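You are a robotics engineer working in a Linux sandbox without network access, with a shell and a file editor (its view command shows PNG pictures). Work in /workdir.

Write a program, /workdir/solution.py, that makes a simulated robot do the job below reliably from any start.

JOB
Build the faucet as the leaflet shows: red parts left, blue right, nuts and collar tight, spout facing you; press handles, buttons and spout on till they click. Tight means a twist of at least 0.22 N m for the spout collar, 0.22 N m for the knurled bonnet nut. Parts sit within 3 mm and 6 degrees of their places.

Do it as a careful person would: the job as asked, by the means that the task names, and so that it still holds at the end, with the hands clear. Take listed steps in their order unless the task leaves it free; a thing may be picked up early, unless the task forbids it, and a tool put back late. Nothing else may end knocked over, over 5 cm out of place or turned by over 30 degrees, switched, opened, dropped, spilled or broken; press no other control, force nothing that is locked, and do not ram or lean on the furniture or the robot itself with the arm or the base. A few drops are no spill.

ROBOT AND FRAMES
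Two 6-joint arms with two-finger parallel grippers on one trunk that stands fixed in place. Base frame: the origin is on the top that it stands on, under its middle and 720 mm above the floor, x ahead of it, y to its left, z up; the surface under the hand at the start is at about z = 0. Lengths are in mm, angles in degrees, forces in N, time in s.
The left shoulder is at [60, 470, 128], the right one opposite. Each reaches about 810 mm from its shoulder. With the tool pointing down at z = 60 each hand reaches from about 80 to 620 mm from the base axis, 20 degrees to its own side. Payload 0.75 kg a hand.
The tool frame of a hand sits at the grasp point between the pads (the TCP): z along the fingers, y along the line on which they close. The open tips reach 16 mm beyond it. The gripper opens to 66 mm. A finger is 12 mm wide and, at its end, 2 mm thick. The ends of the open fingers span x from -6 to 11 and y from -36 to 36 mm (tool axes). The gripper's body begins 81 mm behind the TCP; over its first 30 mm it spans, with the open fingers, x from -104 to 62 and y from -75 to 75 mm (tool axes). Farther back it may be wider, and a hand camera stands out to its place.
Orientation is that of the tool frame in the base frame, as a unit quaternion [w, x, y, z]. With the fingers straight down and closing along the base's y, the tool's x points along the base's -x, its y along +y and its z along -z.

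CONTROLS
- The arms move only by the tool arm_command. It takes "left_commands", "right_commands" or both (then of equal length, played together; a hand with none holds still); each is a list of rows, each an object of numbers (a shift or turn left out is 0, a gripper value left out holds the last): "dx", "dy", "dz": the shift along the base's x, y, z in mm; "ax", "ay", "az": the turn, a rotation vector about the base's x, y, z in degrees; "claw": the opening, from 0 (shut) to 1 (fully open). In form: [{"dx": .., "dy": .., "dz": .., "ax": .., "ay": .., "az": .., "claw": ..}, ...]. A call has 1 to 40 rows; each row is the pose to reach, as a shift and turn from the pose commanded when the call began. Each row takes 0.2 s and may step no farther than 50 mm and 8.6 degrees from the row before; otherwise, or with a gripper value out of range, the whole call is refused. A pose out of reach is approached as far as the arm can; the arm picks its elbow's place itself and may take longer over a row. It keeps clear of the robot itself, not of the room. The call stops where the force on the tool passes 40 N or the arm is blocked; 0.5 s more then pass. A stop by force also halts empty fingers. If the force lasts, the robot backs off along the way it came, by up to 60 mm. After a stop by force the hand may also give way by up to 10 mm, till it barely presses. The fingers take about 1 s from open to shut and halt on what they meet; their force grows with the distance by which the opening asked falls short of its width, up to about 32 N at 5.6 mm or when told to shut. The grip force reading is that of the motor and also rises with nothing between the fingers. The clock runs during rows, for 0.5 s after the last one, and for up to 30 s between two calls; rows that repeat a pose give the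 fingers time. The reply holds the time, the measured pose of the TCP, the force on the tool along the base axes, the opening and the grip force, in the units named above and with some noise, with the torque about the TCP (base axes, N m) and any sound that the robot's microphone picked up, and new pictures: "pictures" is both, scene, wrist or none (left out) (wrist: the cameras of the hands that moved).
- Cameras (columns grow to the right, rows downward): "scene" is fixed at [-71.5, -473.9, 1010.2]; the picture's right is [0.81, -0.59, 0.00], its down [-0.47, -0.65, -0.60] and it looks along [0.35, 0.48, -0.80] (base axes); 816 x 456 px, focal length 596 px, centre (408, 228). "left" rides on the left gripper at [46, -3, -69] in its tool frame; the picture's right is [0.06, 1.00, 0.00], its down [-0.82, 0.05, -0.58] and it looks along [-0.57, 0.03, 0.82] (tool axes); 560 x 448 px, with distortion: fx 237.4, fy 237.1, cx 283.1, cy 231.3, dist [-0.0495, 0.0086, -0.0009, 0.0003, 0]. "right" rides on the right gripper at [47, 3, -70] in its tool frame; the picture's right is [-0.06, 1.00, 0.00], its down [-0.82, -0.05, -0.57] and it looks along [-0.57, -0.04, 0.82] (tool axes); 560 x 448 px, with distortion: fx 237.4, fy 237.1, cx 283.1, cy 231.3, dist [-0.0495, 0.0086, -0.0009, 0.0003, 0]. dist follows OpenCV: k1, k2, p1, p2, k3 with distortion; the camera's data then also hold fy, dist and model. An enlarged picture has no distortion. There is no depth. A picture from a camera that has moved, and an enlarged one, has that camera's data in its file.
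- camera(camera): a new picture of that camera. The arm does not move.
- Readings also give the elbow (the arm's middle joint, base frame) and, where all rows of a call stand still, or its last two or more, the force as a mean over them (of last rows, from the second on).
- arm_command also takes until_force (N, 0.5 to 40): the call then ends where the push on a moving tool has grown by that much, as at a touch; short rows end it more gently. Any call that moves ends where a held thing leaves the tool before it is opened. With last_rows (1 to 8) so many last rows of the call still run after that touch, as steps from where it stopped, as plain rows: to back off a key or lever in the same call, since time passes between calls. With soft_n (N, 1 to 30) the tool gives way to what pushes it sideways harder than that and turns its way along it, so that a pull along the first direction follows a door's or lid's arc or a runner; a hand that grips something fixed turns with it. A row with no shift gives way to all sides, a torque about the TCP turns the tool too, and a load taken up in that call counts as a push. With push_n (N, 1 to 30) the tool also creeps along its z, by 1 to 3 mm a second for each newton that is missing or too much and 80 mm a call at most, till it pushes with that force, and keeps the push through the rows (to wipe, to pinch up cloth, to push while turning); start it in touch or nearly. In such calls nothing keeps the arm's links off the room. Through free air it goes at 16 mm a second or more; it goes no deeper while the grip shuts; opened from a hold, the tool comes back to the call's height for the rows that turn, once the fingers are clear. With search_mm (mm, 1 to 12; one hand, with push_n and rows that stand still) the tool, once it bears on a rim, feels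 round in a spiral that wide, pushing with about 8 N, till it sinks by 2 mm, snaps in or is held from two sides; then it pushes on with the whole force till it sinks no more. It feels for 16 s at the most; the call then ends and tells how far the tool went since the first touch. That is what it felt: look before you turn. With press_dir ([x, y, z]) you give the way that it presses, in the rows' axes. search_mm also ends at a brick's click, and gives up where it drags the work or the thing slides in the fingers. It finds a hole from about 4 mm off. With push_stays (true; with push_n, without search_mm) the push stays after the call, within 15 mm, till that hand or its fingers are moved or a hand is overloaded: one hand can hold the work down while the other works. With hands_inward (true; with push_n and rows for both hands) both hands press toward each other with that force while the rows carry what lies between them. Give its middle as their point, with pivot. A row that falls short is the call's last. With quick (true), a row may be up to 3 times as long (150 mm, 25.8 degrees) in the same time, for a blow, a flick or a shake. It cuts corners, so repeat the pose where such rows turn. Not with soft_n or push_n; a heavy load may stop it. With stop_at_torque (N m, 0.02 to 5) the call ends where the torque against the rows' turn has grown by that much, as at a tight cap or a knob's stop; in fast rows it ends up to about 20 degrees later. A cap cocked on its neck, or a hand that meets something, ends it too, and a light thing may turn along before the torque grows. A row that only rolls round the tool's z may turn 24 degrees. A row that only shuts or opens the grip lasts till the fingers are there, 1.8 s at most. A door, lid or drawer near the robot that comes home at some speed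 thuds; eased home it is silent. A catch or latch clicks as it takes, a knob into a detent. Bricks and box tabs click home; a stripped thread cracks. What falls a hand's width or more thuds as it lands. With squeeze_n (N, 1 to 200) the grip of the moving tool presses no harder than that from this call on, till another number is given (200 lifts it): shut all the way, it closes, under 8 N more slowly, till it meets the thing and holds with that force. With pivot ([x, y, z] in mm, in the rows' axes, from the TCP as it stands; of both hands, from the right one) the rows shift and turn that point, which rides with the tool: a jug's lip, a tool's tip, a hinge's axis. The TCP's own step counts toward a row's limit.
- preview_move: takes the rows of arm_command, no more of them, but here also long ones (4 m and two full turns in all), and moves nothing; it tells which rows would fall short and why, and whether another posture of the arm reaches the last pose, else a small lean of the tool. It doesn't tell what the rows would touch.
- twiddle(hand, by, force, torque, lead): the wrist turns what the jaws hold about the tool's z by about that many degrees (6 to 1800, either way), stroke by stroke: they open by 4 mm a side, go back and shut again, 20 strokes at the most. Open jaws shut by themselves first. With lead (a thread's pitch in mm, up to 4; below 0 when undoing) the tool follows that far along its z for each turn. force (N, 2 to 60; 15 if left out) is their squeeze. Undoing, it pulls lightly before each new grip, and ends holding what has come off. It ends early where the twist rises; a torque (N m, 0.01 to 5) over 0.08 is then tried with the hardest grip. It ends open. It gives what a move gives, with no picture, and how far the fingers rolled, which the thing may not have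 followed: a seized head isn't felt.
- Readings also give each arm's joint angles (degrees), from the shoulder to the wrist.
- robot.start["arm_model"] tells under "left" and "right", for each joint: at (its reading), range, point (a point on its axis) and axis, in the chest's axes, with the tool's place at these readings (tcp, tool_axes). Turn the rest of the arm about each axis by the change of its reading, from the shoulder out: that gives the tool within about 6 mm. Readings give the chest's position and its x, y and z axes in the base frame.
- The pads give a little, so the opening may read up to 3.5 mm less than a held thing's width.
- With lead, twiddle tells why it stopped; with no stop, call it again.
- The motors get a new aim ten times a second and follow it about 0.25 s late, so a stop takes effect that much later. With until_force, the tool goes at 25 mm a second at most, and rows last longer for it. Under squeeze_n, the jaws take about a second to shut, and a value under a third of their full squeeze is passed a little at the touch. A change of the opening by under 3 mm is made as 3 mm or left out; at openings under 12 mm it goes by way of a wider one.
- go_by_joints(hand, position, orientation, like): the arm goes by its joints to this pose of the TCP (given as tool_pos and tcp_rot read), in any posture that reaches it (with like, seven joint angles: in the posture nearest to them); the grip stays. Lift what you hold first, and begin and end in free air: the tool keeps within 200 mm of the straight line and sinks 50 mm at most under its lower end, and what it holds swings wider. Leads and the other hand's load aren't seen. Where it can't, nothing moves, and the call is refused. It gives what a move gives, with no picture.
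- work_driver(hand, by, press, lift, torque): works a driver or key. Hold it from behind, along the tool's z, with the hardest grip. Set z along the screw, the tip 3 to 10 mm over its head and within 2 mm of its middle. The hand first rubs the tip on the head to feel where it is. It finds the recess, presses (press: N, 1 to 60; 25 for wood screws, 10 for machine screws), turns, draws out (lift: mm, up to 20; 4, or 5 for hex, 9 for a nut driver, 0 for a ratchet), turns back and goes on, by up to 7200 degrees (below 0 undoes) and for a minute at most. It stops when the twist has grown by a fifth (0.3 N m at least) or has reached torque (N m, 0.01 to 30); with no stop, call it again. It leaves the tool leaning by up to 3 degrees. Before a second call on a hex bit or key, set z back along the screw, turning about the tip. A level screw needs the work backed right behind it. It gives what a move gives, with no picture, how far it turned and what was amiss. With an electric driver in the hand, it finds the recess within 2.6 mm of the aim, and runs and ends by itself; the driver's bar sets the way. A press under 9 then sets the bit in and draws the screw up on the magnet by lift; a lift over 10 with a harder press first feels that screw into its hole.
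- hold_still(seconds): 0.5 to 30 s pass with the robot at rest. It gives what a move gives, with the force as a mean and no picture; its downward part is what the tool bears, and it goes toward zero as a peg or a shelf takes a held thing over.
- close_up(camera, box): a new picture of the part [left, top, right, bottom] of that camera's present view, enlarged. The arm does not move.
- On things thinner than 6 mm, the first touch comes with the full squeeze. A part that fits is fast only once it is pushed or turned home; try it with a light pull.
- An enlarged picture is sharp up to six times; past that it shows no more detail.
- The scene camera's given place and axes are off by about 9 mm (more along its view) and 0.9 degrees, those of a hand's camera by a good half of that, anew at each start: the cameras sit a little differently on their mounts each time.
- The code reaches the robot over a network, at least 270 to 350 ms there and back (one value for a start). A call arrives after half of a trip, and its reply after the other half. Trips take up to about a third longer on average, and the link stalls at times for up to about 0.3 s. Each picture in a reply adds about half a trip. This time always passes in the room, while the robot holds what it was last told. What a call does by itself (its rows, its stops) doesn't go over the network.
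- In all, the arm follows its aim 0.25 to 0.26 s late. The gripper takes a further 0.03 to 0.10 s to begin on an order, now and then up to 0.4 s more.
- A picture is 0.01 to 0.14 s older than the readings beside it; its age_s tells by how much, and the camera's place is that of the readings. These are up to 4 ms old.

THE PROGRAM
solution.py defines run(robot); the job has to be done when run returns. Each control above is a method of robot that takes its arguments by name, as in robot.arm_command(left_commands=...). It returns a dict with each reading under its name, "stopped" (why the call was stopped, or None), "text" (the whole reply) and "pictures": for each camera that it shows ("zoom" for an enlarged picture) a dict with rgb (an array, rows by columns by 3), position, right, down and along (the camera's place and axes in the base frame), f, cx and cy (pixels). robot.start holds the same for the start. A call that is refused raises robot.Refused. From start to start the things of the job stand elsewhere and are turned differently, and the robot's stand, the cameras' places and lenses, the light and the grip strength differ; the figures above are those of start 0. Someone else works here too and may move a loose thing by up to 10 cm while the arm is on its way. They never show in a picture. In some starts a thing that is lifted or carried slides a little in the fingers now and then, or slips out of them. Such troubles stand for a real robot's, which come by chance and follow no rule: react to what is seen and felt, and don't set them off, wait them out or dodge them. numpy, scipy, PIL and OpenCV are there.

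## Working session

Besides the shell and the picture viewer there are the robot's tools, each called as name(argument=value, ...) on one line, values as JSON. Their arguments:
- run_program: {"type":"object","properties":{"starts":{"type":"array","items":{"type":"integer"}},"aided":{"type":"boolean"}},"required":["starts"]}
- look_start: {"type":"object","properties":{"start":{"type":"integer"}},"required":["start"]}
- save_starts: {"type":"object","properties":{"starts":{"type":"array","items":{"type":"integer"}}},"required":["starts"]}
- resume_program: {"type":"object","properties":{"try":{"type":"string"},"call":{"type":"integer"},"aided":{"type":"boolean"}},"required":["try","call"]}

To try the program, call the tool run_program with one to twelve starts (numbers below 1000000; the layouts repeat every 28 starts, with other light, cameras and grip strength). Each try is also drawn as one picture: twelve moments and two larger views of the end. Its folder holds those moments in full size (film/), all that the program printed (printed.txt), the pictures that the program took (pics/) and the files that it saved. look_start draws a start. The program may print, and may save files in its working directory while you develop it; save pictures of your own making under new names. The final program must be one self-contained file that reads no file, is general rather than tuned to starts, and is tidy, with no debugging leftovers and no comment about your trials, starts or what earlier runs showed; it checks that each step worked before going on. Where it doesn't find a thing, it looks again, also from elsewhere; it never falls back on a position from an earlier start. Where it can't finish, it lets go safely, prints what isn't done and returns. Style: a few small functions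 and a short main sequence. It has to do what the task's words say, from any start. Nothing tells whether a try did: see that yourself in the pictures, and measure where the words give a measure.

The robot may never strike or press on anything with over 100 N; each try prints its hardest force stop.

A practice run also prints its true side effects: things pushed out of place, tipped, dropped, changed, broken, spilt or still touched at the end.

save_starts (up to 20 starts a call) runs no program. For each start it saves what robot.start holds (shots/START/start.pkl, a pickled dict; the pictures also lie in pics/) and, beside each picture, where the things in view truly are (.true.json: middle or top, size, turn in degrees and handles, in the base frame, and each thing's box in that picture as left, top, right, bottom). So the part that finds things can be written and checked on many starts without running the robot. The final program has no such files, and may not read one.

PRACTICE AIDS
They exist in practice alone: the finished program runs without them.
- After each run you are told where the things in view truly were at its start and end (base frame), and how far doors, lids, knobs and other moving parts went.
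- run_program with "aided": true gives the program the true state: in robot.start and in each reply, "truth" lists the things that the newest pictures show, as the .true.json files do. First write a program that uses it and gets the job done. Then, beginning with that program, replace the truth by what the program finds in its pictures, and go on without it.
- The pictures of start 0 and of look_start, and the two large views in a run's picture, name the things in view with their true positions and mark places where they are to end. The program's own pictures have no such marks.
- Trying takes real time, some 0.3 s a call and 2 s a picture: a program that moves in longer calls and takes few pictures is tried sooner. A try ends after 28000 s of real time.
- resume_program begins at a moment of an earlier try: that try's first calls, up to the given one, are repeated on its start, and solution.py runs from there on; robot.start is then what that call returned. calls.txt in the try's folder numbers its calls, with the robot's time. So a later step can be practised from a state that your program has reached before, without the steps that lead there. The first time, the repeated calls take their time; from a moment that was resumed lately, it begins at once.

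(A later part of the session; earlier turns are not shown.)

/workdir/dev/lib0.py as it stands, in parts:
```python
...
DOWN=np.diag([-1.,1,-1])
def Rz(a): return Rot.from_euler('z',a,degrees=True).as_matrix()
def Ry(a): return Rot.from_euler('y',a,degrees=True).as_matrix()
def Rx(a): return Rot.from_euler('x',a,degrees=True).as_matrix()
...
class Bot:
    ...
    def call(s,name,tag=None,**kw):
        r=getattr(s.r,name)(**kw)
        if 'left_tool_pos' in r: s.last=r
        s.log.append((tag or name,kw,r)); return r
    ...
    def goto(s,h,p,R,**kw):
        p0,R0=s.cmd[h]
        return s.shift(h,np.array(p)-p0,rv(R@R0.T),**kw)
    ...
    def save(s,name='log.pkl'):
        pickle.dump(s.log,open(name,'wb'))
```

run_program(starts=[0])

```text
start 0: the program ran to its end; ended at 96 s after 80 calls; force stops 0; side effects: none; picture: runs/004_start0/film.png
truly, at the start (base frame, mm): faucet deck plate middle [337.0, 312.0, 6.0], turned 7.0 degrees; red valve cartridge middle [285.0, -239.0, 45.0], turned -23.0 degrees; handle dome middle [17.0, 174.0, 16.0], turned -166.0 degrees; blue valve cartridge middle [179.0, 49.0, 33.0], turned -166.0 degrees; handle dome middle [42.0, 336.0, 16.0], turned 7.0 degrees; spout collar middle [446.0, 408.0, 14.0], turned -158.0 degrees; knurled bonnet nut middle [410.0, 571.0, 10.0], turned 143.0 degrees; cross handle middle [514.0, -337.0, 17.0], turned -85.0 degrees; knurled bonnet nut middle [295.0, 464.0, 10.0], turned -134.0 degrees; cross handle middle [170.0, -38.0, 17.0], turned 60.0 degrees; blue index button middle [451.0, -247.0, 9.0], turned -62.0 degrees; gooseneck spout middle [318.0, -328.0, 120.0], turned -31.0 degrees; faucet parts block middle [275.0, -236.0, 20.0], turned -121.0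 degrees; leaflet middle [617.0, 107.0, 133.0], turned -92.0 degrees
truly, at the end (base frame, mm): faucet deck plate middle [337.0, 312.0, 6.0], turned 7.0 degrees; red valve cartridge middle [285.0, -239.0, 45.0], turned -23.0 degrees; handle dome middle [17.0, 174.0, 16.0], turned -166.0 degrees; blue valve cartridge middle [179.0, 49.0, 33.0], turned -166.0 degrees; handle dome middle [42.0, 336.0, 16.0], turned 7.0 degrees; spout collar middle [446.0, 408.0, 14.0], turned -158.0 degrees; knurled bonnet nut middle [410.0, 571.0, 10.0], turned 143.0 degrees; cross handle middle [514.0, -337.0, 17.0], turned -85.0 degrees; knurled bonnet nut middle [295.0, 464.0, 10.0], turned -134.0 degrees; cross handle middle [170.0, -38.0, 17.0], turned 60.0 degrees; blue index button middle [451.0, -247.0, 9.0], turned -62.0 degrees; gooseneck spout middle [318.0, -328.0, 120.0], turned -31.0 degrees; leaflet middle [617.0, 107.0, 133.0], turned -92.0 degrees; faucet parts block middle [275.0, -236.0, 20.0], turned -121.0 degrees
6]
2 -1 [-0.7 -0.5 -3.8] [-0.7 -0.5  0.2] [ 0.34 -0.23  0.  ] [2.5, -2.8, 3.7]
2 1 [-0.8 -0.4 -4. ] [-0.8 -0.4 -1. ] [ 0.34 -0.23  0.  ] [2.0, -3.7, 2.4]
2 1 [-0.8 -0.4 -4.1] [-0.8 -0.4 -2.1] [ 0.34 -0.23  0.  ] [-1.9, 1.2, -1.5]
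2 1 [-1.2  0.  -4. ] [-1.2  0.  -3. ] [ 0.46 -0.23  0.  ] [-1.8, 1.2, -2.9]
2 1 [-1.4  0.3 -3.8] [-1.4  0.3 -3.8] [0.46 0.   0.  ] [-2.0, 3.2, -3.2]
[20, 0, 0] 73.2 [-2.2  1.7 -1.5] [ 0.34 -0.23  0.11] [-6.3, 6.3, -3.9] [-0.17, -0.19, 0.02] [46.3, 2.7, 0.0, 92.4, -0.4, 85.1, 46.4] None
hold 75.0 [-1.8  1.3 -1.1] [ 0.34 -0.23  0.  ] [-5.9, 6.0, -3.6] [-0.16, -0.2, 0.03] [46.3, 2.8, 0.0, 92.2, -0.4, 85.1, 46.4] None
[-20, 0, 0] 76.1 [ 1.5 -1.1 -5.1] [ 0.92  0.23 -0.11] [7.5, -8.5, 3.3] [0.21, 0.17, -0.01] [48.5, 1.6, 0.0, 94.5, -0.4, 84.8, 48.4] None
hold 77.9 [ 1.1 -0.8 -5.3] [ 0.92  0.23 -0.11] [7.5, -7.6, 2.7] [0.18, 0.13, -0.01] [48.5, 1.5, 0.0, 94.6, -0.4, 84.8, 48.4] None
[0, 20, 0] 79.0 [ 0.8 -1.9 -4.2] [0.8  0.23 0.11] [6.1, -7.5, 2.4] [0.17, 0.2, 0.04] [46.5, -1.2, 0.0, 97.7, -0.4, 84.3, 46.6] None
hold 80.8 [ 0.4 -1.5 -4.6] [0.8  0.34 0.  ] [7.1, -7.8, 2.7] [0.2, 0.18, 0.01] [46.5, -1.3, 0.0, 97.9, -0.4, 84.3, 46.5] None
[0, -20, 0] 81.8 [-0.3  2.5 -1.4] [ 0.34 -0.34 -0.11] [-5.3, 6.4, -3.6] [-0.2, -0.17, 0.0] [48.3, 0.3, 0.0, 95.4, -0.4, 84.4, 48.2] None
hold 83.7 [ 0.2  1.9 -1.2] [ 0.34 -0.34 -0.11] [-4.2, 6.1, -3.4] [-0.19, -0.17, -0.02] [48.3, 0.4, 0.0, 95.2, -0.4, 84.5, 48.3] None
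[0, 0, 20] 84.8 [ 0.3  2.  -3.4] [0.46 0.   0.  ] [-4.1, 5.6, -5.1] [-0.13, -0.14, 0.0] [48.3, 0.4, 0.0, 91.8, -0.4, 88.2, 48.3] None
hold 86.6 [ 0.3  1.9 -2.8] [ 0.46 -0.11  0.  ] [-3.8, 3.3, -5.0] [-0.18, -0.16, 0.0] [48.3, 0.4, 0.0, 91.6, -0.4, 88.3, 48.3] None
[0, 0, -20] 87.7 [0.7 1.7 2.5] [ 0.34 -0.34  0.  ] [2.8, -3.2, 3.2] [0.14, 0.15, -0.02] [48.3, 0.4, 0.0, 94.4, -0.4, 85.2, 48.3] None
hold 89.5 [0.5 1.4 1.8] [ 0.34 -0.34  0.  ] [2.2, -2.9, 3.5] [0.17, 0.16, 0.01] [48.3, 0.4, 0.0, 94.6, -0.4, 85.0, 48.3] None
[0, 0, -50] 90.8 [0.1 0.8 5.6] [ 0.   -0.57  0.11] [0.1, -0.3, 3.5] [0.15, 0.17, -0.01] [48.5, 1.6, 0.0, 102.0, -0.4, 76.0, 48.6] None
hold 92.6 [-0.4  1.1  3.7] [ 0.   -0.57  0.11] [1.0, -0.1, 3.6] [0.16, 0.16, -0.04] [48.5, 1.6, 0.0, 102.4, -0.4, 75.7, 48.6] None
[0, 0, 50] 93.8 [-0.2  0.6 -9.3] [1.15 0.46 0.11] [1.0, -1.2, -5.1] [-0.17, -0.15, -0.04] [48.6, 1.5, 0.0, 95.4, -0.4, 84.4, 48.6] None
hold 95.7 [-0.4  0.5 -8. ] [1.15 0.46 0.11] [1.0, -1.0, -5.2] [-0.17, -0.15, -0.05] [48.6, 1.4, 0.0, 95.3, -0.4, 84.5, 48.6] None
```

```bash
cd /workdir; ls runs runs/*4_start0; cat runs/*4_start0/printed.txt
```

```text
runs:
003_start0
004_start0

runs/004_start0:
calls.txt
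film
film.png
log.pkl
pics
printed.txt
solution.py
/workdir/runs/004_start0
time: 1.0
left_tool_pos: [336.3, 367.5, 303.4]
left_tcp_rot: [-0.006, 0.001, 1.0, 0.002]
left_force: [1.3, -0.2, 1.9]
left_mean force: [0.89, -0.64, 2.15]
left_moment: [0.18, 0.16, 0.03]
left_grip_width: 65.9
left_grasp_force: 0.1
left_joint angles: [20.3, -10.2, 0.0, 86.8, 0.1, 104.1, 20.2]
left_elbow: [65.1, 468.1, 434.2]
right_tool_pos: [396.8, -469.6, 297.8]
right_tcp_rot: [-0.007, 0.0, 1.0, -0.001]
right_force: [1.0, -0.2, 2.5]
right_mean force: [1.33, 0.15, 1.95]
right_moment: [0.08, 0.25, 0.02]
right_grip_width: 65.9
right_grasp_force: 0.1
right_joint angles: [0.1, -2.3, 0.0, 79.3, -0.1, 103.8, 0.1]
right_elbow: [106.9, -470.0, 430.1]
left joints allow a turn about the tool's z of: [190.0, -150.0]
chest position: [-0.0, 0.0, 128.0]
chest axes: [[1.0, 0.0, 0.0], [0.0, 1.0, 0.0], [0.0, 0.0, 1.0]]
still 1.0 [-0.1 -0.5  0. ] [-0.12  0.   -0.11] [1.3, -0.2, 1.9] [0.18, 0.16, 0.03] [20.3, -10.2, 0.0, 86.8, 0.1, 104.1, 20.2] None
go 3.2 [-0.2  2.8  4.2] [ 0.   -0.34 -0.23] [-0.6, 1.2, 3.0] [0.15, 0.12, -0.05] [48.3, -0.1, 0.0, 94.7, -0.3, 85.1, 48.0] None
hold 5.1 [-0.1  2.6  3.7] [ 0.11 -0.46  0.11] [-0.8, 0.7, 2.8] [0.09, 0.19, 0.02] [48.3, 0.0, 0.0, 94.7, -0.3, 85.1, 48.3] None
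hold 8.9 [-0.2  2.7  2.8] [ 0.11 -0.34  0.  ] [-0.6, 0.2, 1.7] [0.12, 0.15, -0.01] [48.3, 0.1, 0.0, 94.8, -0.3, 85.1, 48.3] None
0 1 [0.1 2.2 1.5] [-0.9  2.2  1.5] [ 0.23 -0.23  0.  ] [-2.1, 2.1, 1.0]
0 1 [0.3 2.  1. ] [-1.7  2.   1. ] [ 0.34 -0.23  0.  ] [-3.6, 4.6, -1.3]
0 1 [0.3 2.  1. ] [-2.7  2.   1. ] [ 0.34 -0.23  0.  ] [-4.9, 4.4, -1.5]
0 1 [ 0.6  2.  -0.2] [-3.4  2.  -0.2] [ 0.46 -0.11 -0.11] [-5.5, 4.0, -3.0]
0 1 [ 1.   2.1 -0.5] [-4.   2.1 -0.5] [ 0.46 -0.11 -0.11] [-5.3, 4.9, -2.3]
0 1 [ 1.4  1.9 -0.8] [-4.6  1.9 -0.8] [ 0.46 -0.11 -0.11] [-6.2, 5.3, -1.4]
0 -1 [ 1.7  1.9 -0.8] [-3.3  1.9 -0.8] [ 0.46 -0.11 -0.11] [-4.9, 4.7, -1.4]
0 -1 [ 1.8  1.8 -0.7] [-2.2  1.8 -0.7] [ 0.46 -0.11 -0.11] [-3.0, 2.7, -1.3]
0 -1 [ 1.9  1.8 -0.7] [-1.1  1.8 -0.7] [ 0.46 -0.11 -0.11] [-0.4, 1.6, 1.4]
0 -1 [ 1.3  1.5 -0.5] [-0.7  1.5 -0.5] [ 0.46 -0.11  0.11] [0.4, -0.6, 2.3]
0 -1 [ 0.7  0.7 -0.7] [-0.3  0.7 -0.7] [ 0.46 -0.11  0.11] [3.7, -3.5, 3.6]
0 -1 [ 0.6  0.7 -0.8] [ 0.6  0.7 -0.8] [ 0.46 -0.11  0.11] [4.1, -3.2, 2.8]
0 -1 [-0.2  0.1 -1. ] [ 0.8  0.1 -1. ] [ 0.46 -0.11  0.11] [4.1, -3.3, 3.9]
0 -1 [-0.4  0.5 -2.1] [ 1.6  0.5 -2.1] [0.57 0.   0.11] [5.8, -5.8, 3.8]
0 -1 [-1.6 -0.5 -2. ] [ 1.4 -0.5 -2. ] [0.57 0.   0.  ] [4.7, -5.1, 1.3]
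0 -1 [-1.9 -0.6 -2.1] [ 2.1 -0.6 -2.1] [0.57 0.   0.  ] [5.1, -5.8, 3.2]
0 1 [-2.1 -0.5 -2.2] [ 0.9 -0.5 -2.2] [0.57 0.   0.  ] [5.6, -5.5, 1.8]
0 1 [-2.1 -0.4 -2.2] [-0.1 -0.4 -2.2] [0.57 0.   0.  ] [3.2, -3.8, 1.7]
0 1 [-2.1 -0.3 -2.4] [-1.1 -0.3 -2.4] [0.57 0.   0.  ] [0.0, -1.4, 0.2]
0 1 [-2.  -0.3 -2.4] [-2.  -0.3 -2.4] [0.57 0.   0.  ] [-1.1, 2.1, -2.1]
1 1 [-2.  -0.3 -2.3] [-2.  -1.3 -2.3] [0.46 0.   0.  ] [1.1, -1.9, 0.1]
1 1 [-1.6  0.1 -2.3] [-1.6 -1.9 -2.3] [ 0.46  0.   -0.11] [2.4, -1.9, 0.5]
1 1 [-1.2  0.6 -2.2] [-1.2 -2.4 -2.2] [ 0.46  0.   -0.11] [4.2, -4.1, 2.2]
1 1 [-0.6  2.1 -3.2] [-0.6 -1.9 -3.2] [0.69 0.11 0.  ] [6.7, -8.2, 3.2]
1 1 [-0.7  2.6 -3.6] [-0.7 -2.4 -3.6] [ 0.69  0.11 -0.11] [6.0, -7.0, 3.6]
1 1 [-0.3  4.1 -4.3] [-0.3 -1.9 -4.3] [ 0.92  0.34 -0.11] [7.3, -8.9, 3.4]
1 -1 [-0.3  4.2 -4.3] [-0.3 -0.8 -4.3] [ 0.92  0.34 -0.11] [5.3, -6.8, 2.0]
1 -1 [-0.1  4.  -4.3] [-0.1  0.  -4.3] [ 0.8   0.23 -0.11] [3.9, -4.6, 1.3]
1 -1 [-0.2  4.  -4.2] [-0.2  1.  -4.2] [0.8  0.23 0.  ] [2.6, -2.0, 0.7]
1 -1 [-0.4  3.8 -4.1] [-0.4  1.8 -4.1] [0.8  0.23 0.  ] [-1.8, 2.6, -3.6]
1 -1 [-0.6  3.5 -4. ] [-0.6  2.5 -4. ] [0.69 0.11 0.11] [-0.8, 2.0, -2.8]
1 -1 [-1.3  2.4 -3.9] [-1.3  2.4 -3.9] [0.69 0.11 0.  ] [-1.5, 3.8, -2.4]
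1 -1 [-1.3  2.  -3. ] [-1.3  3.  -3. ] [0.57 0.   0.11] [-4.0, 5.6, -3.3]
1 -1 [-1.   1.4 -2.6] [-1.   3.4 -2.6] [0.46 0.   0.11] [-4.1, 4.9, -3.4]
1 -1 [-1.5  0.2 -1.8] [-1.5  3.2 -1.8] [ 0.46 -0.23  0.11] [-6.2, 6.8, -5.5]
1 -1 [-1.1 -0.7 -1. ] [-1.1  3.3 -1. ] [ 0.46 -0.23  0.11] [-5.8, 6.9, -4.2]
1 1 [-1.  -1.2 -0.9] [-1.   1.8 -0.9] [ 0.46 -0.23  0.  ] [-3.9, 4.2, -3.3]
1 1 [-1.2 -1.2 -0.9] [-1.2  0.8 -0.9] [ 0.46 -0.23  0.  ] [0.5, -0.4, 1.6]
1 1 [-1.2 -1.1 -1. ] [-1.2 -0.1 -1. ] [ 0.46 -0.23  0.  ] [3.4, -5.0, 3.2]
1 1 [-1.2 -0.7 -1.3] [-1.2 -0.7 -1.3] [ 0.46 -0.23 -0.11] [4.1, -5.6, 3.9]
2 1 [-1.2 -0.8 -1.7] [-1.2 -0.8 -2.7] [ 0.46 -0.11 -0.11] [0.0, 1.1, -1.8]
2 1 [-1.6 -0.3 -1.6] [-1.6 -0.3 -3.6] [0.57 0.   0.  ] [-2.8, 1.9, -3.4]
2 1 [-2.   0.4 -1.4] [-2.   0.4 -4.4] [0.69 0.11 0.  ] [-1.0, 0.5, -3.2]
2 1 [-2.1  0.8 -0.6] [-2.1  0.8 -4.6] [0.8  0.23 0.  ] [-3.3, 3.4, -4.4]
2 1 [-2.3  1.  -0.3] [-2.3  1.  -5.3] [0.8  0.23 0.  ] [-2.6, 2.2, -5.6]
2 1 [-1.9  0.6  0.6] [-1.9  0.6 -5.4] [ 0.8   0.23 -0.11] [-4.4, 3.0, -5.4]
2 -1 [-1.9  0.7  0.9] [-1.9  0.7 -4.1] [ 0.8   0.23 -0.11] [-0.7, -0.6, -3.1]
2 -1 [-1.9  0.6  1. ] [-1.9  0.6 -3. ] [ 0.8   0.11 -0.11] [0.6, -0.9, -1.3]
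2 -1 [-1.7  0.5  1.1] [-1.7  0.5 -1.9] [ 0.69  0.11 -0.11] [1.6, -1.7, 0.1]
2 -1 [-1.6  0.2  1. ] [-1.6  0.2 -1. ] [0.57 0.   0.  ] [1.8, -2.3, 1.5]
2 -1 [-1.2 -0.3  0.9] [-1.2 -0.3 -0.1] [ 0.46 -0.11  0.  ] [3.8, -3.6, 3.5]
2 -1 [-0.7 -0.9  0.7] [-0.7 -0.9  0.7] [ 0.34 -0.23  0.  ] [2.7, -4.5, 4.4]
2 -1 [-0.8 -0.4 -0.8] [-0.8 -0.4  0.2] [ 0.34 -0.23  0.  ] [2.0, -4.2, 3.9]
2 -1 [-0.3 -0.9 -1.1] [-0.3 -0.9  0.9] [ 0.23 -0.34  0.  ] [2.5, -2.1, 4.4]
2 -1 [-0.3 -0.8 -2.8] [-0.3 -0.8  0.2] [ 0.23 -0.23 -0.11] [2.6, -3.2, 4.6]
2 -1 [-0.7 -0.5 -3.8] [-0.7 -0.5  0.2] [ 0.34 -0.23  0.  ] [2.5, -2.8, 3.7]
2 1 [-0.8 -0.4 -4. ] [-0.8 -0.4 -1. ] [ 0.34 -0.23  0.  ] [2.0, -3.7, 2.4]
2 1 [-0.8 -0.4 -4.1] [-0.8 -0.4 -2.1] [ 0.34 -0.23  0.  ] [-1.9, 1.2, -1.5]
2 1 [-1.2  0.  -4. ] [-1.2  0.  -3. ] [ 0.46 -0.23  0.  ] [-1.8, 1.2, -2.9]
2 1 [-1.4  0.3 -3.8] [-1.4  0.3 -3.8] [0.46 0.   0.  ] [-2.0, 3.2, -3.2]
[20, 0, 0] 73.2 [-2.2  1.7 -1.5] [ 0.34 -0.23  0.11] [-6.3, 6.3, -3.9] [-0.17, -0.19, 0.02] [46.3, 2.7, 0.0, 92.4, -0.4, 85.1, 46.4] None
hold 75.0 [-1.8  1.3 -1.1] [ 0.34 -0.23  0.  ] [-5.9, 6.0, -3.6] [-0.16, -0.2, 0.03] [46.3, 2.8, 0.0, 92.2, -0.4, 85.1, 46.4] None
[-20, 0, 0] 76.1 [ 1.5 -1.1 -5.1] [ 0.92  0.23 -0.11] [7.5, -8.5, 3.3] [0.21, 0.17, -0.01] [48.5, 1.6, 0.0, 94.5, -0.4, 84.8, 48.4] None
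hold 77.9 [ 1.1 -0.8 -5.3] [ 0.92  0.23 -0.11] [7.5, -7.6, 2.7] [0.18, 0.13, -0.01] [48.5, 1.5, 0.0, 94.6, -0.4, 84.8, 48.4] None
[0, 20, 0] 79.0 [ 0.8 -1.9 -4.2] [0.8  0.23 0.11] [6.1, -7.5, 2.4] [0.17, 0.2, 0.04] [46.5, -1.2, 0.0, 97.7, -0.4, 84.3, 46.6] None
hold 80.8 [ 0.4 -1.5 -4.6] [0.8  0.34 0.  ] [7.1, -7.8, 2.7] [0.2, 0.18, 0.01] [46.5, -1.3, 0.0, 97.9, -0.4, 84.3, 46.5] None
[0, -20, 0] 81.8 [-0.3  2.5 -1.4] [ 0.34 -0.34 -0.11] [-5.3, 6.4, -3.6] [-0.2, -0.17, 0.0] [48.3, 0.3, 0.0, 95.4, -0.4, 84.4, 48.2] None
hold 83.7 [ 0.2  1.9 -1.2] [ 0.34 -0.34 -0.11] [-4.2, 6.1, -3.4] [-0.19, -0.17, -0.02] [48.3, 0.4, 0.0, 95.2, -0.4, 84.5, 48.3] None
[0, 0, 20] 84.8 [ 0.3  2.  -3.4] [0.46 0.   0.  ] [-4.1, 5.6, -5.1] [-0.13, -0.14, 0.0] [48.3, 0.4, 0.0, 91.8, -0.4, 88.2, 48.3] None
hold 86.6 [ 0.3  1.9 -2.8] [ 0.46 -0.11  0.  ] [-3.8, 3.3, -5.0] [-0.18, -0.16, 0.0] [48.3, 0.4, 0.0, 91.6, -0.4, 88.3, 48.3] None
[0, 0, -20] 87.7 [0.7 1.7 2.5] [ 0.34 -0.34  0.  ] [2.8, -3.2, 3.2] [0.14, 0.15, -0.02] [48.3, 0.4, 0.0, 94.4, -0.4, 85.2, 48.3] None
hold 89.5 [0.5 1.4 1.8] [ 0.34 -0.34  0.  ] [2.2, -2.9, 3.5] [0.17, 0.16, 0.01] [48.3, 0.4, 0.0, 94.6, -0.4, 85.0, 48.3] None
[0, 0, -50] 90.8 [0.1 0.8 5.6] [ 0.   -0.57  0.11] [0.1, -0.3, 3.5] [0.15, 0.17, -0.01] [48.5, 1.6, 0.0, 102.0, -0.4, 76.0, 48.6] None
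hold 92.6 [-0.4  1.1  3.7] [ 0.   -0.57  0.11] [1.0, -0.1, 3.6] [0.16, 0.16, -0.04] [48.5, 1.6, 0.0, 102.4, -0.4, 75.7, 48.6] None
[0, 0, 50] 93.8 [-0.2  0.6 -9.3] [1.15 0.46 0.11] [1.0, -1.2, -5.1] [-0.17, -0.15, -0.04] [48.6, 1.5, 0.0, 95.4, -0.4, 84.4, 48.6] None
hold 95.7 [-0.4  0.5 -8. ] [1.15 0.46 0.11] [1.0, -1.0, -5.2] [-0.17, -0.15, -0.05] [48.6, 1.4, 0.0, 95.3, -0.4, 84.5, 48.6] None
```

```bash
cd /workdir; cat >> dev/lib0.py <<'EOF'
import cv2
def camR(p): return np.array([p['right'],p['down'],p['along']]).T
def K(p): return np.array([[p['f'],0,p['cx']],[0,p.get('fy',p['f']),p['cy']],[0,0,1]])
def proj(p,X):
    X=(np.atleast_2d(X)-p['position'])@camR(p)
    return cv2.projectPoints(X.astype(float),np.zeros(3),np.zeros(3),K(p),np.array(p.get('dist',np.zeros(5)),float))[0][:,0]
def ray(p,uv):
    n=cv2.undistortPoints(np.array(uv,float).reshape(-1,1,2),K(p),np.array(p.get('dist',np.zeros(5)),float))[:,0]
    return np.c_[n,np.ones(len(n))]@camR(p).T
def onz(p,uv,z):
    d=ray(p,uv); return p['position']+d*((z-p['position'][2])/d[:,2])[:,None]
EOF
python3 - <<'EOF'
import sys; sys.path.insert(0,'dev')
from lib0 import *
d=pickle.load(open('shots/0/start.pkl','rb')); p=d['pictures']['scene']
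print(onz(p,[[366,219],[396,249],[428,289]],70))
EOF
cat > solution.py <<'EOF'
import sys,os,time
sys.path.insert(0,'/workdir/dev')
from lib0 import *
def run(robot):
    b=Bot(robot)
    def view(h,name,x,y,z,yaw,hh=70,w=70):
        R=Rz(yaw)@DOWN
        p=b.cmd[h][0]
        b.goto(h,[x,y,max(p[2],z+hh)],R)
        b.goto(h,[x,y,z+hh],R,hold=2)
        pic=b.call('camera',name+'_full',camera=h)['pictures'][h]
        u,v=proj(pic,[x,y,z/2])[0]
        b.call('close_up',name,camera=h,box=[int(u-w),int(max(0,v-w*.8)),int(u+w),int(v+w*.8)])
    view('left','nut',295,464,19,0)
    view('left','collar',446,408,28,0)
    view('left','plate',337,312,12,-30,hh=100,w=130)
    b.goto('left',[250,300,200],Rz(-60)@DOWN)
    view('left','dome',17,174,32,-95)
    b.goto('left',[100,150,200],Rz(-60)@DOWN)
    view('left','cart',179,49,66,-70)
    view('left','cross',170,-38,34,-70,hh=90)
    b.goto('left',[200,50,220],Rz(-60)@DOWN)
    view('left','hot',300,200,70,-45)
    view('left','mid',300,100,80,-45)
    b.goto('left',[300,400,300],DOWN)
    b.goto('right',[450,-450,330],DOWN)
    view('right','cross2',514,-337,34,20,hh=290,w=40)
    b.save()
EOF
```

```text
[[286.40998605 160.98387882  70.        ]
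 [292.75833541  66.69604633  70.        ]
 [288.70605091 -40.19991458  70.        ]]
```

run_program(starts=[0])

```text
start 0: the program ran to its end; ended at 53 s after 41 calls; force stops 0; side effects: none; picture: runs/005_start0/film.png
truly, at the start (base frame, mm): faucet deck plate middle [337.0, 312.0, 6.0], turned 7.0 degrees; red valve cartridge middle [285.0, -239.0, 45.0], turned -23.0 degrees; handle dome middle [17.0, 174.0, 16.0], turned -166.0 degrees; blue valve cartridge middle [179.0, 49.0, 33.0], turned -166.0 degrees; handle dome middle [42.0, 336.0, 16.0], turned 7.0 degrees; spout collar middle [446.0, 408.0, 14.0], turned -158.0 degrees; knurled bonnet nut middle [410.0, 571.0, 10.0], turned 143.0 degrees; cross handle middle [514.0, -337.0, 17.0], turned -85.0 degrees; knurled bonnet nut middle [295.0, 464.0, 10.0], turned -134.0 degrees; cross handle middle [170.0, -38.0, 17.0], turned 60.0 degrees; blue index button middle [451.0, -247.0, 9.0], turned -62.0 degrees; gooseneck spout middle [318.0, -328.0, 120.0], turned -31.0 degrees; faucet parts block middle [275.0, -236.0, 20.0], turned -121.0 degrees; leaflet middle [617.0, 107.0, 133.0], turned -92.0 degrees
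truly, at the end (base frame, mm): faucet deck plate middle [337.0, 312.0, 6.0], turned 7.0 degrees; red valve cartridge middle [285.0, -239.0, 45.0], turned -23.0 degrees; handle dome middle [17.0, 174.0, 16.0], turned -166.0 degrees; blue valve cartridge middle [179.0, 49.0, 33.0], turned -166.0 degrees; handle dome middle [42.0, 336.0, 16.0], turned 7.0 degrees; spout collar middle [446.0, 408.0, 14.0], turned -158.0 degrees; knurled bonnet nut middle [410.0, 571.0, 10.0], turned 143.0 degrees; cross handle middle [514.0, -337.0, 17.0], turned -85.0 degrees; knurled bonnet nut middle [295.0, 464.0, 10.0], turned -134.0 degrees; cross handle middle [170.0, -38.0, 17.0], turned 60.0 degrees; blue index button middle [451.0, -247.0, 9.0], turned -62.0 degrees; gooseneck spout middle [318.0, -328.0, 120.0], turned -31.0 degrees; faucet parts block middle [275.0, -236.0, 20.0], turned -121.0 degrees
```

```bash
cd /workdir; cat > dev/mont.py <<'EOF'
import sys,cv2,numpy as np
def mont(ims,cols,out,labels=None,size=None):
    size=size or ims[0].shape[1::-1]
    r=[]
    for i,im in enumerate(ims):
        k=min(size[0]/im.shape[1],size[1]/im.shape[0])
        t=cv2.resize(im,None,fx=k,fy=k,interpolation=cv2.INTER_AREA if k<1 else cv2.INTER_LINEAR)[:size[1],:size[0]]
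        c=np.zeros((size[1],size[0],3),np.uint8); c[:t.shape[0],:t.shape[1]]=t if t.ndim==3 else t[...,None]
        if labels: cv2.putText(c,str(labels[i]),(4,16),0,.5,(0,255,0),1,cv2.LINE_AA)
        r.append(c)
    while len(r)%cols: r.append(np.zeros_like(r[0]))
    cv2.imwrite(out,np.vstack([np.hstack(r[i:i+cols]) for i in range(0,len(r),cols)])[...,::-1],[1,92])
EOF
python3 - <<'EOF'
import sys; sys.path.insert(0,'dev')
from lib0 import *; from mont import mont
L=pickle.load(open('runs/005_start0/log.pkl','rb'))
z=[(t,r['pictures']['zoom']['rgb']) for t,k,r in L if 'zoom' in r.get('pictures',{})]
mont([x[1] for x in z],3,'out/a.jpg',[x[0] for x in z],(560,448))
z=[(t,list(r['pictures'].values())[0]['rgb']) for t,k,r in L if t.endswith('_full')]
mont([x[1] for x in z],3,'out/b.jpg',[x[0] for x in z],(560,448))
EOF
```

```text
(no output)
```

View /workdir/out/a.jpg

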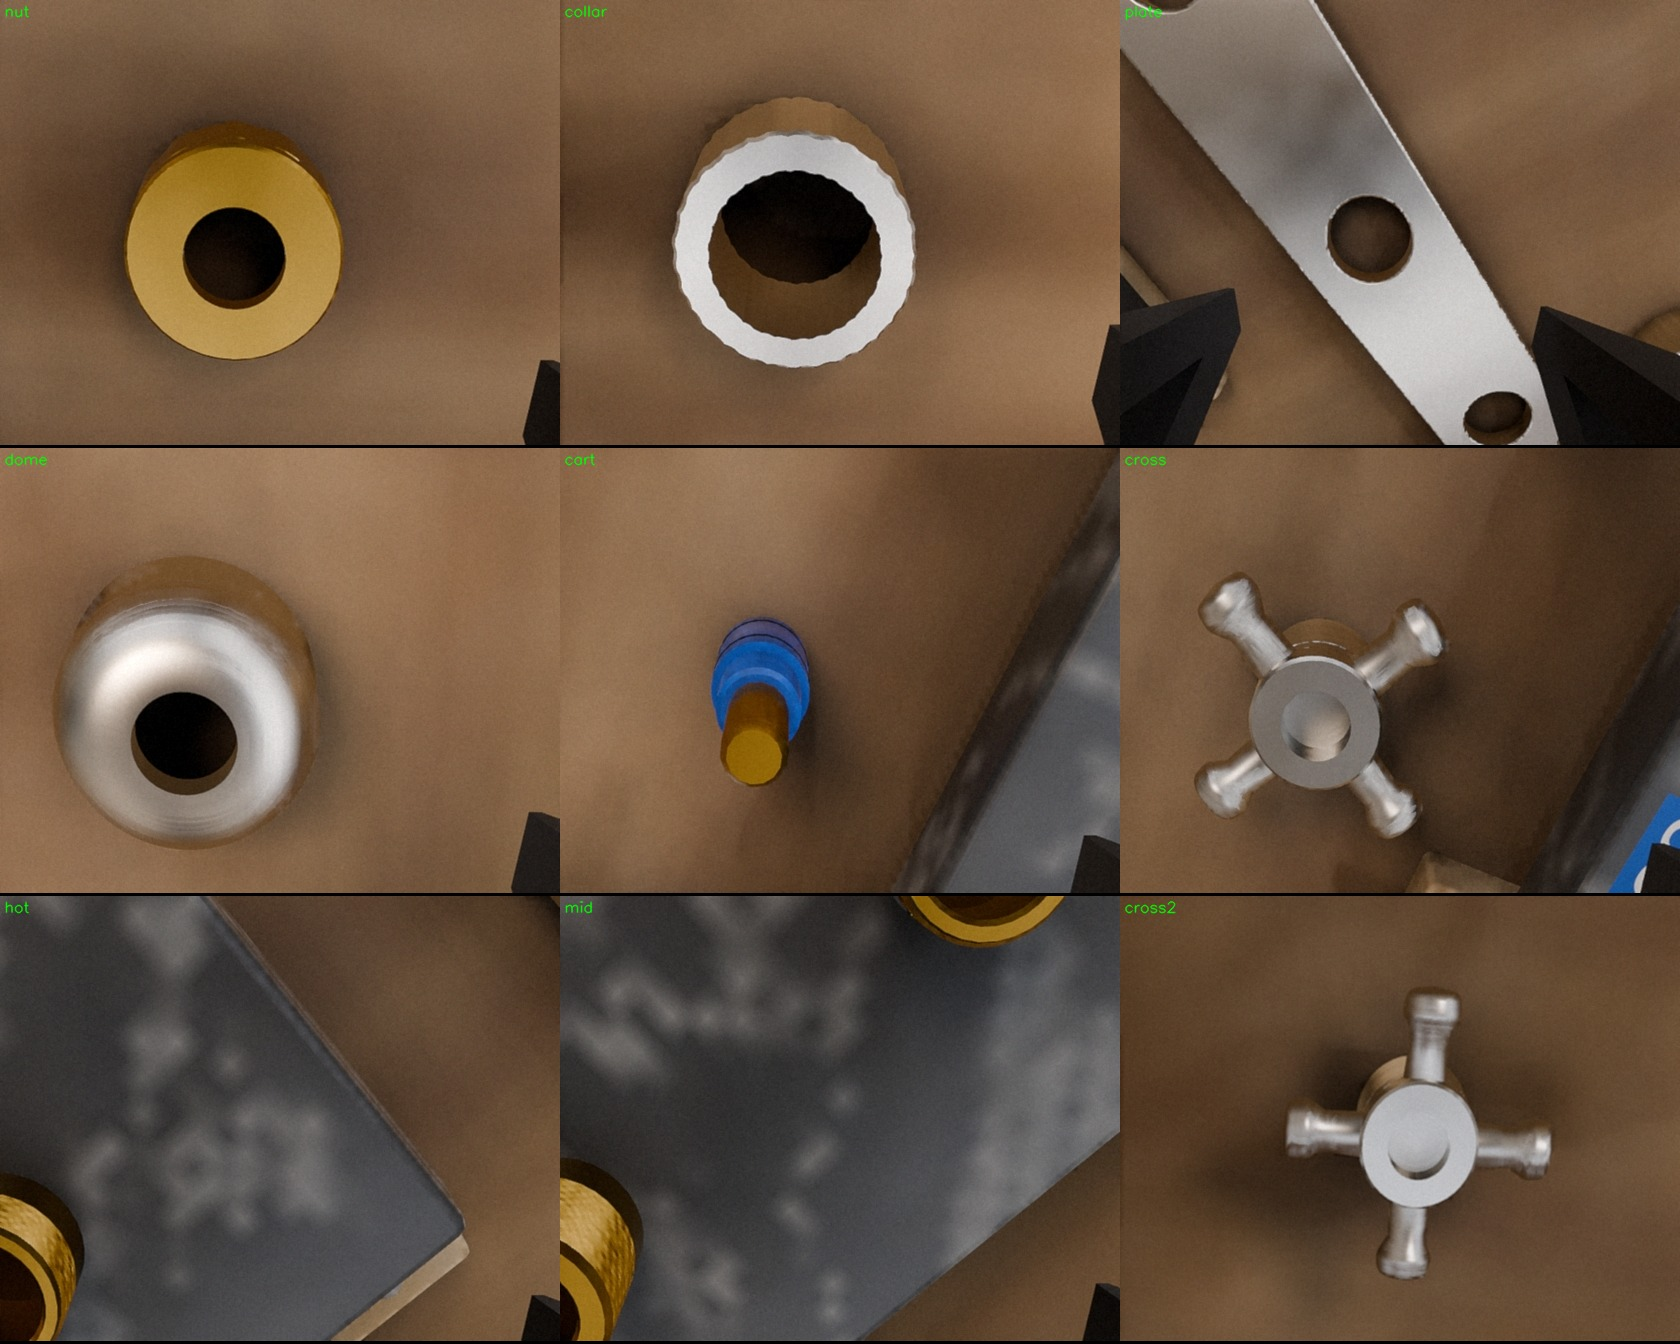

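View /workdir/out/b.jpg

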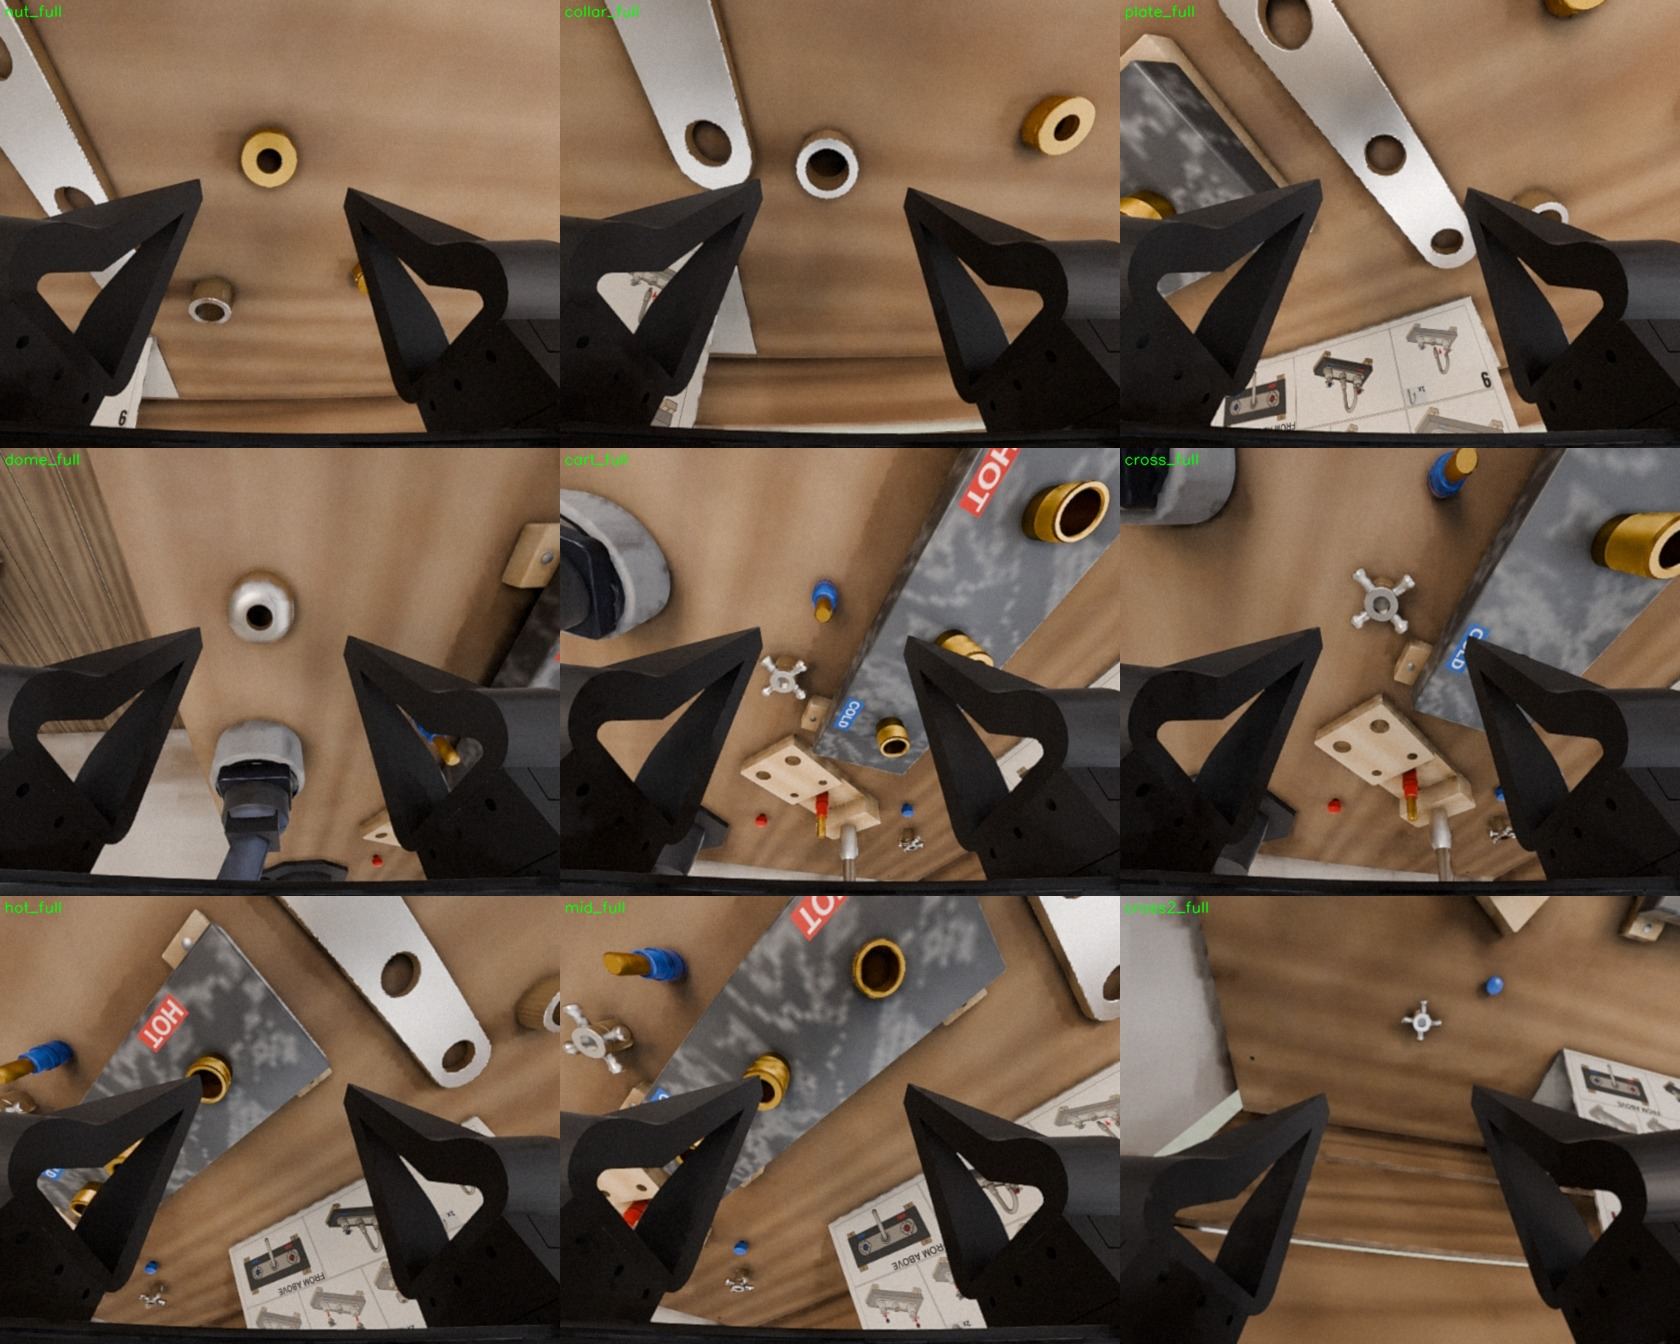

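```bash
cd /workdir; cat > solution.py <<'EOF'
import sys,os,time
sys.path.insert(0,'/workdir/dev')
from lib0 import *
def run(robot):
    b=Bot(robot)
    rng=np.random.default_rng(1)
    c=np.array([288,62,45.])
    for box in ([310,190,490,365],[320,195,400,260],[380,270,480,355],[360,220,440,290]):
        b.call('close_up','scene',camera='scene',box=box)
    for h,s in (('left',1),('right',-1)):
        sh=np.array([60,470*s])
        if h=='right':
            b.goto('right',[330,-400,340],DOWN); b.goto('right',[230,-150,340],Rz(60)@DOWN)
        for i in range(36):
            while True:
                p=np.array([rng.uniform(200,380),rng.uniform(-60,260) if s>0 else rng.uniform(-110,70),rng.uniform(130,290)])
                az=np.degrees(np.arctan2(*(p[:2]-sh)[::-1]))
                yaw=az+rng.uniform(-110,110)
                R=Rz(yaw)@(Ry(rng.uniform(-15,25))@Rx(rng.uniform(-15,15)) if i%3==2 else np.eye(3))@DOWN
                w=p-200*R[:,2]
                if np.linalg.norm(w-[60,470*s,128])>590: continue
                d=R.T@(c-p)-[46,0,-69]
                if abs(np.degrees(np.arctan2(-d[0],d[2]))-15)<15 and abs(np.degrees(np.arctan2(d[1],d[2])))<25: break
            y0=np.degrees(np.arctan2(-b.cmd[h][1][1,0],-b.cmd[h][1][0,0]))
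            if abs(yaw-y0)>120: b.goto(h,(p+b.cmd[h][0])/2,Rz(az)@DOWN)
            b.goto(h,p,R,hold=3,tag='cal_'+h,pictures='wrist')
        if h=='left': b.goto(h,[250,200,300],Rz(-30)@DOWN); b.goto(h,[300,470,300],DOWN)
    b.save()
EOF
```

```text
(no output)
```

run_program(starts=[0])

```text
start 0: the program ran to its end; ended at 291 s after 91 calls; force stops 0; side effects: none; picture: runs/006_start0/film.png
truly, at the start (base frame, mm): faucet deck plate middle [337.0, 312.0, 6.0], turned 7.0 degrees; red valve cartridge middle [285.0, -239.0, 45.0], turned -23.0 degrees; handle dome middle [17.0, 174.0, 16.0], turned -166.0 degrees; blue valve cartridge middle [179.0, 49.0, 33.0], turned -166.0 degrees; handle dome middle [42.0, 336.0, 16.0], turned 7.0 degrees; spout collar middle [446.0, 408.0, 14.0], turned -158.0 degrees; knurled bonnet nut middle [410.0, 571.0, 10.0], turned 143.0 degrees; cross handle middle [514.0, -337.0, 17.0], turned -85.0 degrees; knurled bonnet nut middle [295.0, 464.0, 10.0], turned -134.0 degrees; cross handle middle [170.0, -38.0, 17.0], turned 60.0 degrees; blue index button middle [451.0, -247.0, 9.0], turned -62.0 degrees; gooseneck spout middle [318.0, -328.0, 120.0], turned -31.0 degrees; faucet parts block middle [275.0, -236.0, 20.0], turned -121.0 degrees; leaflet middle [617.0, 107.0, 133.0], turned -92.0 degrees
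truly, at the end (base frame, mm): faucet deck plate middle [337.0, 312.0, 6.0], turned 7.0 degrees; red valve cartridge middle [285.0, -239.0, 45.0], turned -23.0 degrees; handle dome middle [17.0, 174.0, 16.0], turned -166.0 degrees; blue valve cartridge middle [179.0, 49.0, 33.0], turned -166.0 degrees; handle dome middle [42.0, 336.0, 16.0], turned 7.0 degrees; spout collar middle [446.0, 408.0, 14.0], turned -158.0 degrees; knurled bonnet nut middle [410.0, 571.0, 10.0], turned 143.0 degrees; cross handle middle [514.0, -337.0, 17.0], turned -85.0 degrees; knurled bonnet nut middle [295.0, 464.0, 10.0], turned -134.0 degrees; cross handle middle [170.0, -38.0, 17.0], turned 60.0 degrees; blue index button middle [451.0, -247.0, 9.0], turned -62.0 degrees; gooseneck spout middle [318.0, -328.0, 120.0], turned -31.0 degrees; faucet parts block middle [275.0, -236.0, 20.0], turned -121.0 degrees; leaflet middle [617.0, 107.0, 133.0], turned -92.0 degrees
```

```bash
cd /workdir; python3 - <<'EOF'
import sys; sys.path.insert(0,'dev')
from lib0 import *; from mont import mont
L=pickle.load(open('runs/006_start0/log.pkl','rb'))
z=[(t,r['pictures']['zoom']['rgb']) for t,k,r in L if 'zoom' in r.get('pictures',{})]
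mont([x[1] for x in z[1:]],2,'out/a.jpg',None,(816,456))
z=[(t,list(r['pictures'].values())[0]['rgb']) for t,k,r in L if t.startswith('cal_')]
mont([x[1] for x in z[::3]],6,'out/b.jpg',None,(280,224))
for t,k,r in L[1:5]: print({a:b for a,b in r['pictures']['zoom'].items() if a!='rgb'})
EOF
```

```text
{'position': array([ -71.5, -473.9, 1010.2]), 'right': array([ 0.8091, -0.5877,  0.    ]), 'down': array([-0.471 , -0.6484, -0.5981]), 'along': array([ 0.3515,  0.4839, -0.8014]), 'f': 1554.3, 'cx': 428.8, 'cy': 99.0, 'age_s': 0.068}
{'position': array([ -71.5, -473.9, 1010.2]), 'right': array([ 0.8091, -0.5877,  0.    ]), 'down': array([-0.471 , -0.6484, -0.5981]), 'along': array([ 0.3515,  0.4839, -0.8014]), 'f': 4184.7, 'cx': 744.7, 'cy': 231.5, 'age_s': 0.055}
{'position': array([ -71.5, -473.9, 1010.2]), 'right': array([ 0.8091, -0.5877,  0.    ]), 'down': array([-0.471 , -0.6484, -0.5981]), 'along': array([ 0.3515,  0.4839, -0.8014]), 'f': 3200.1, 'cx': 290.0, 'cy': -225.3, 'age_s': 0.089}
{'position': array([ -71.5, -473.9, 1010.2]), 'right': array([ 0.8091, -0.5877,  0.    ]), 'down': array([-0.471 , -0.6484, -0.5981]), 'along': array([ 0.3515,  0.4839, -0.8014]), 'f': 3885.8, 'cx': 460.1, 'cy': 52.1, 'age_s': 0.055}
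```

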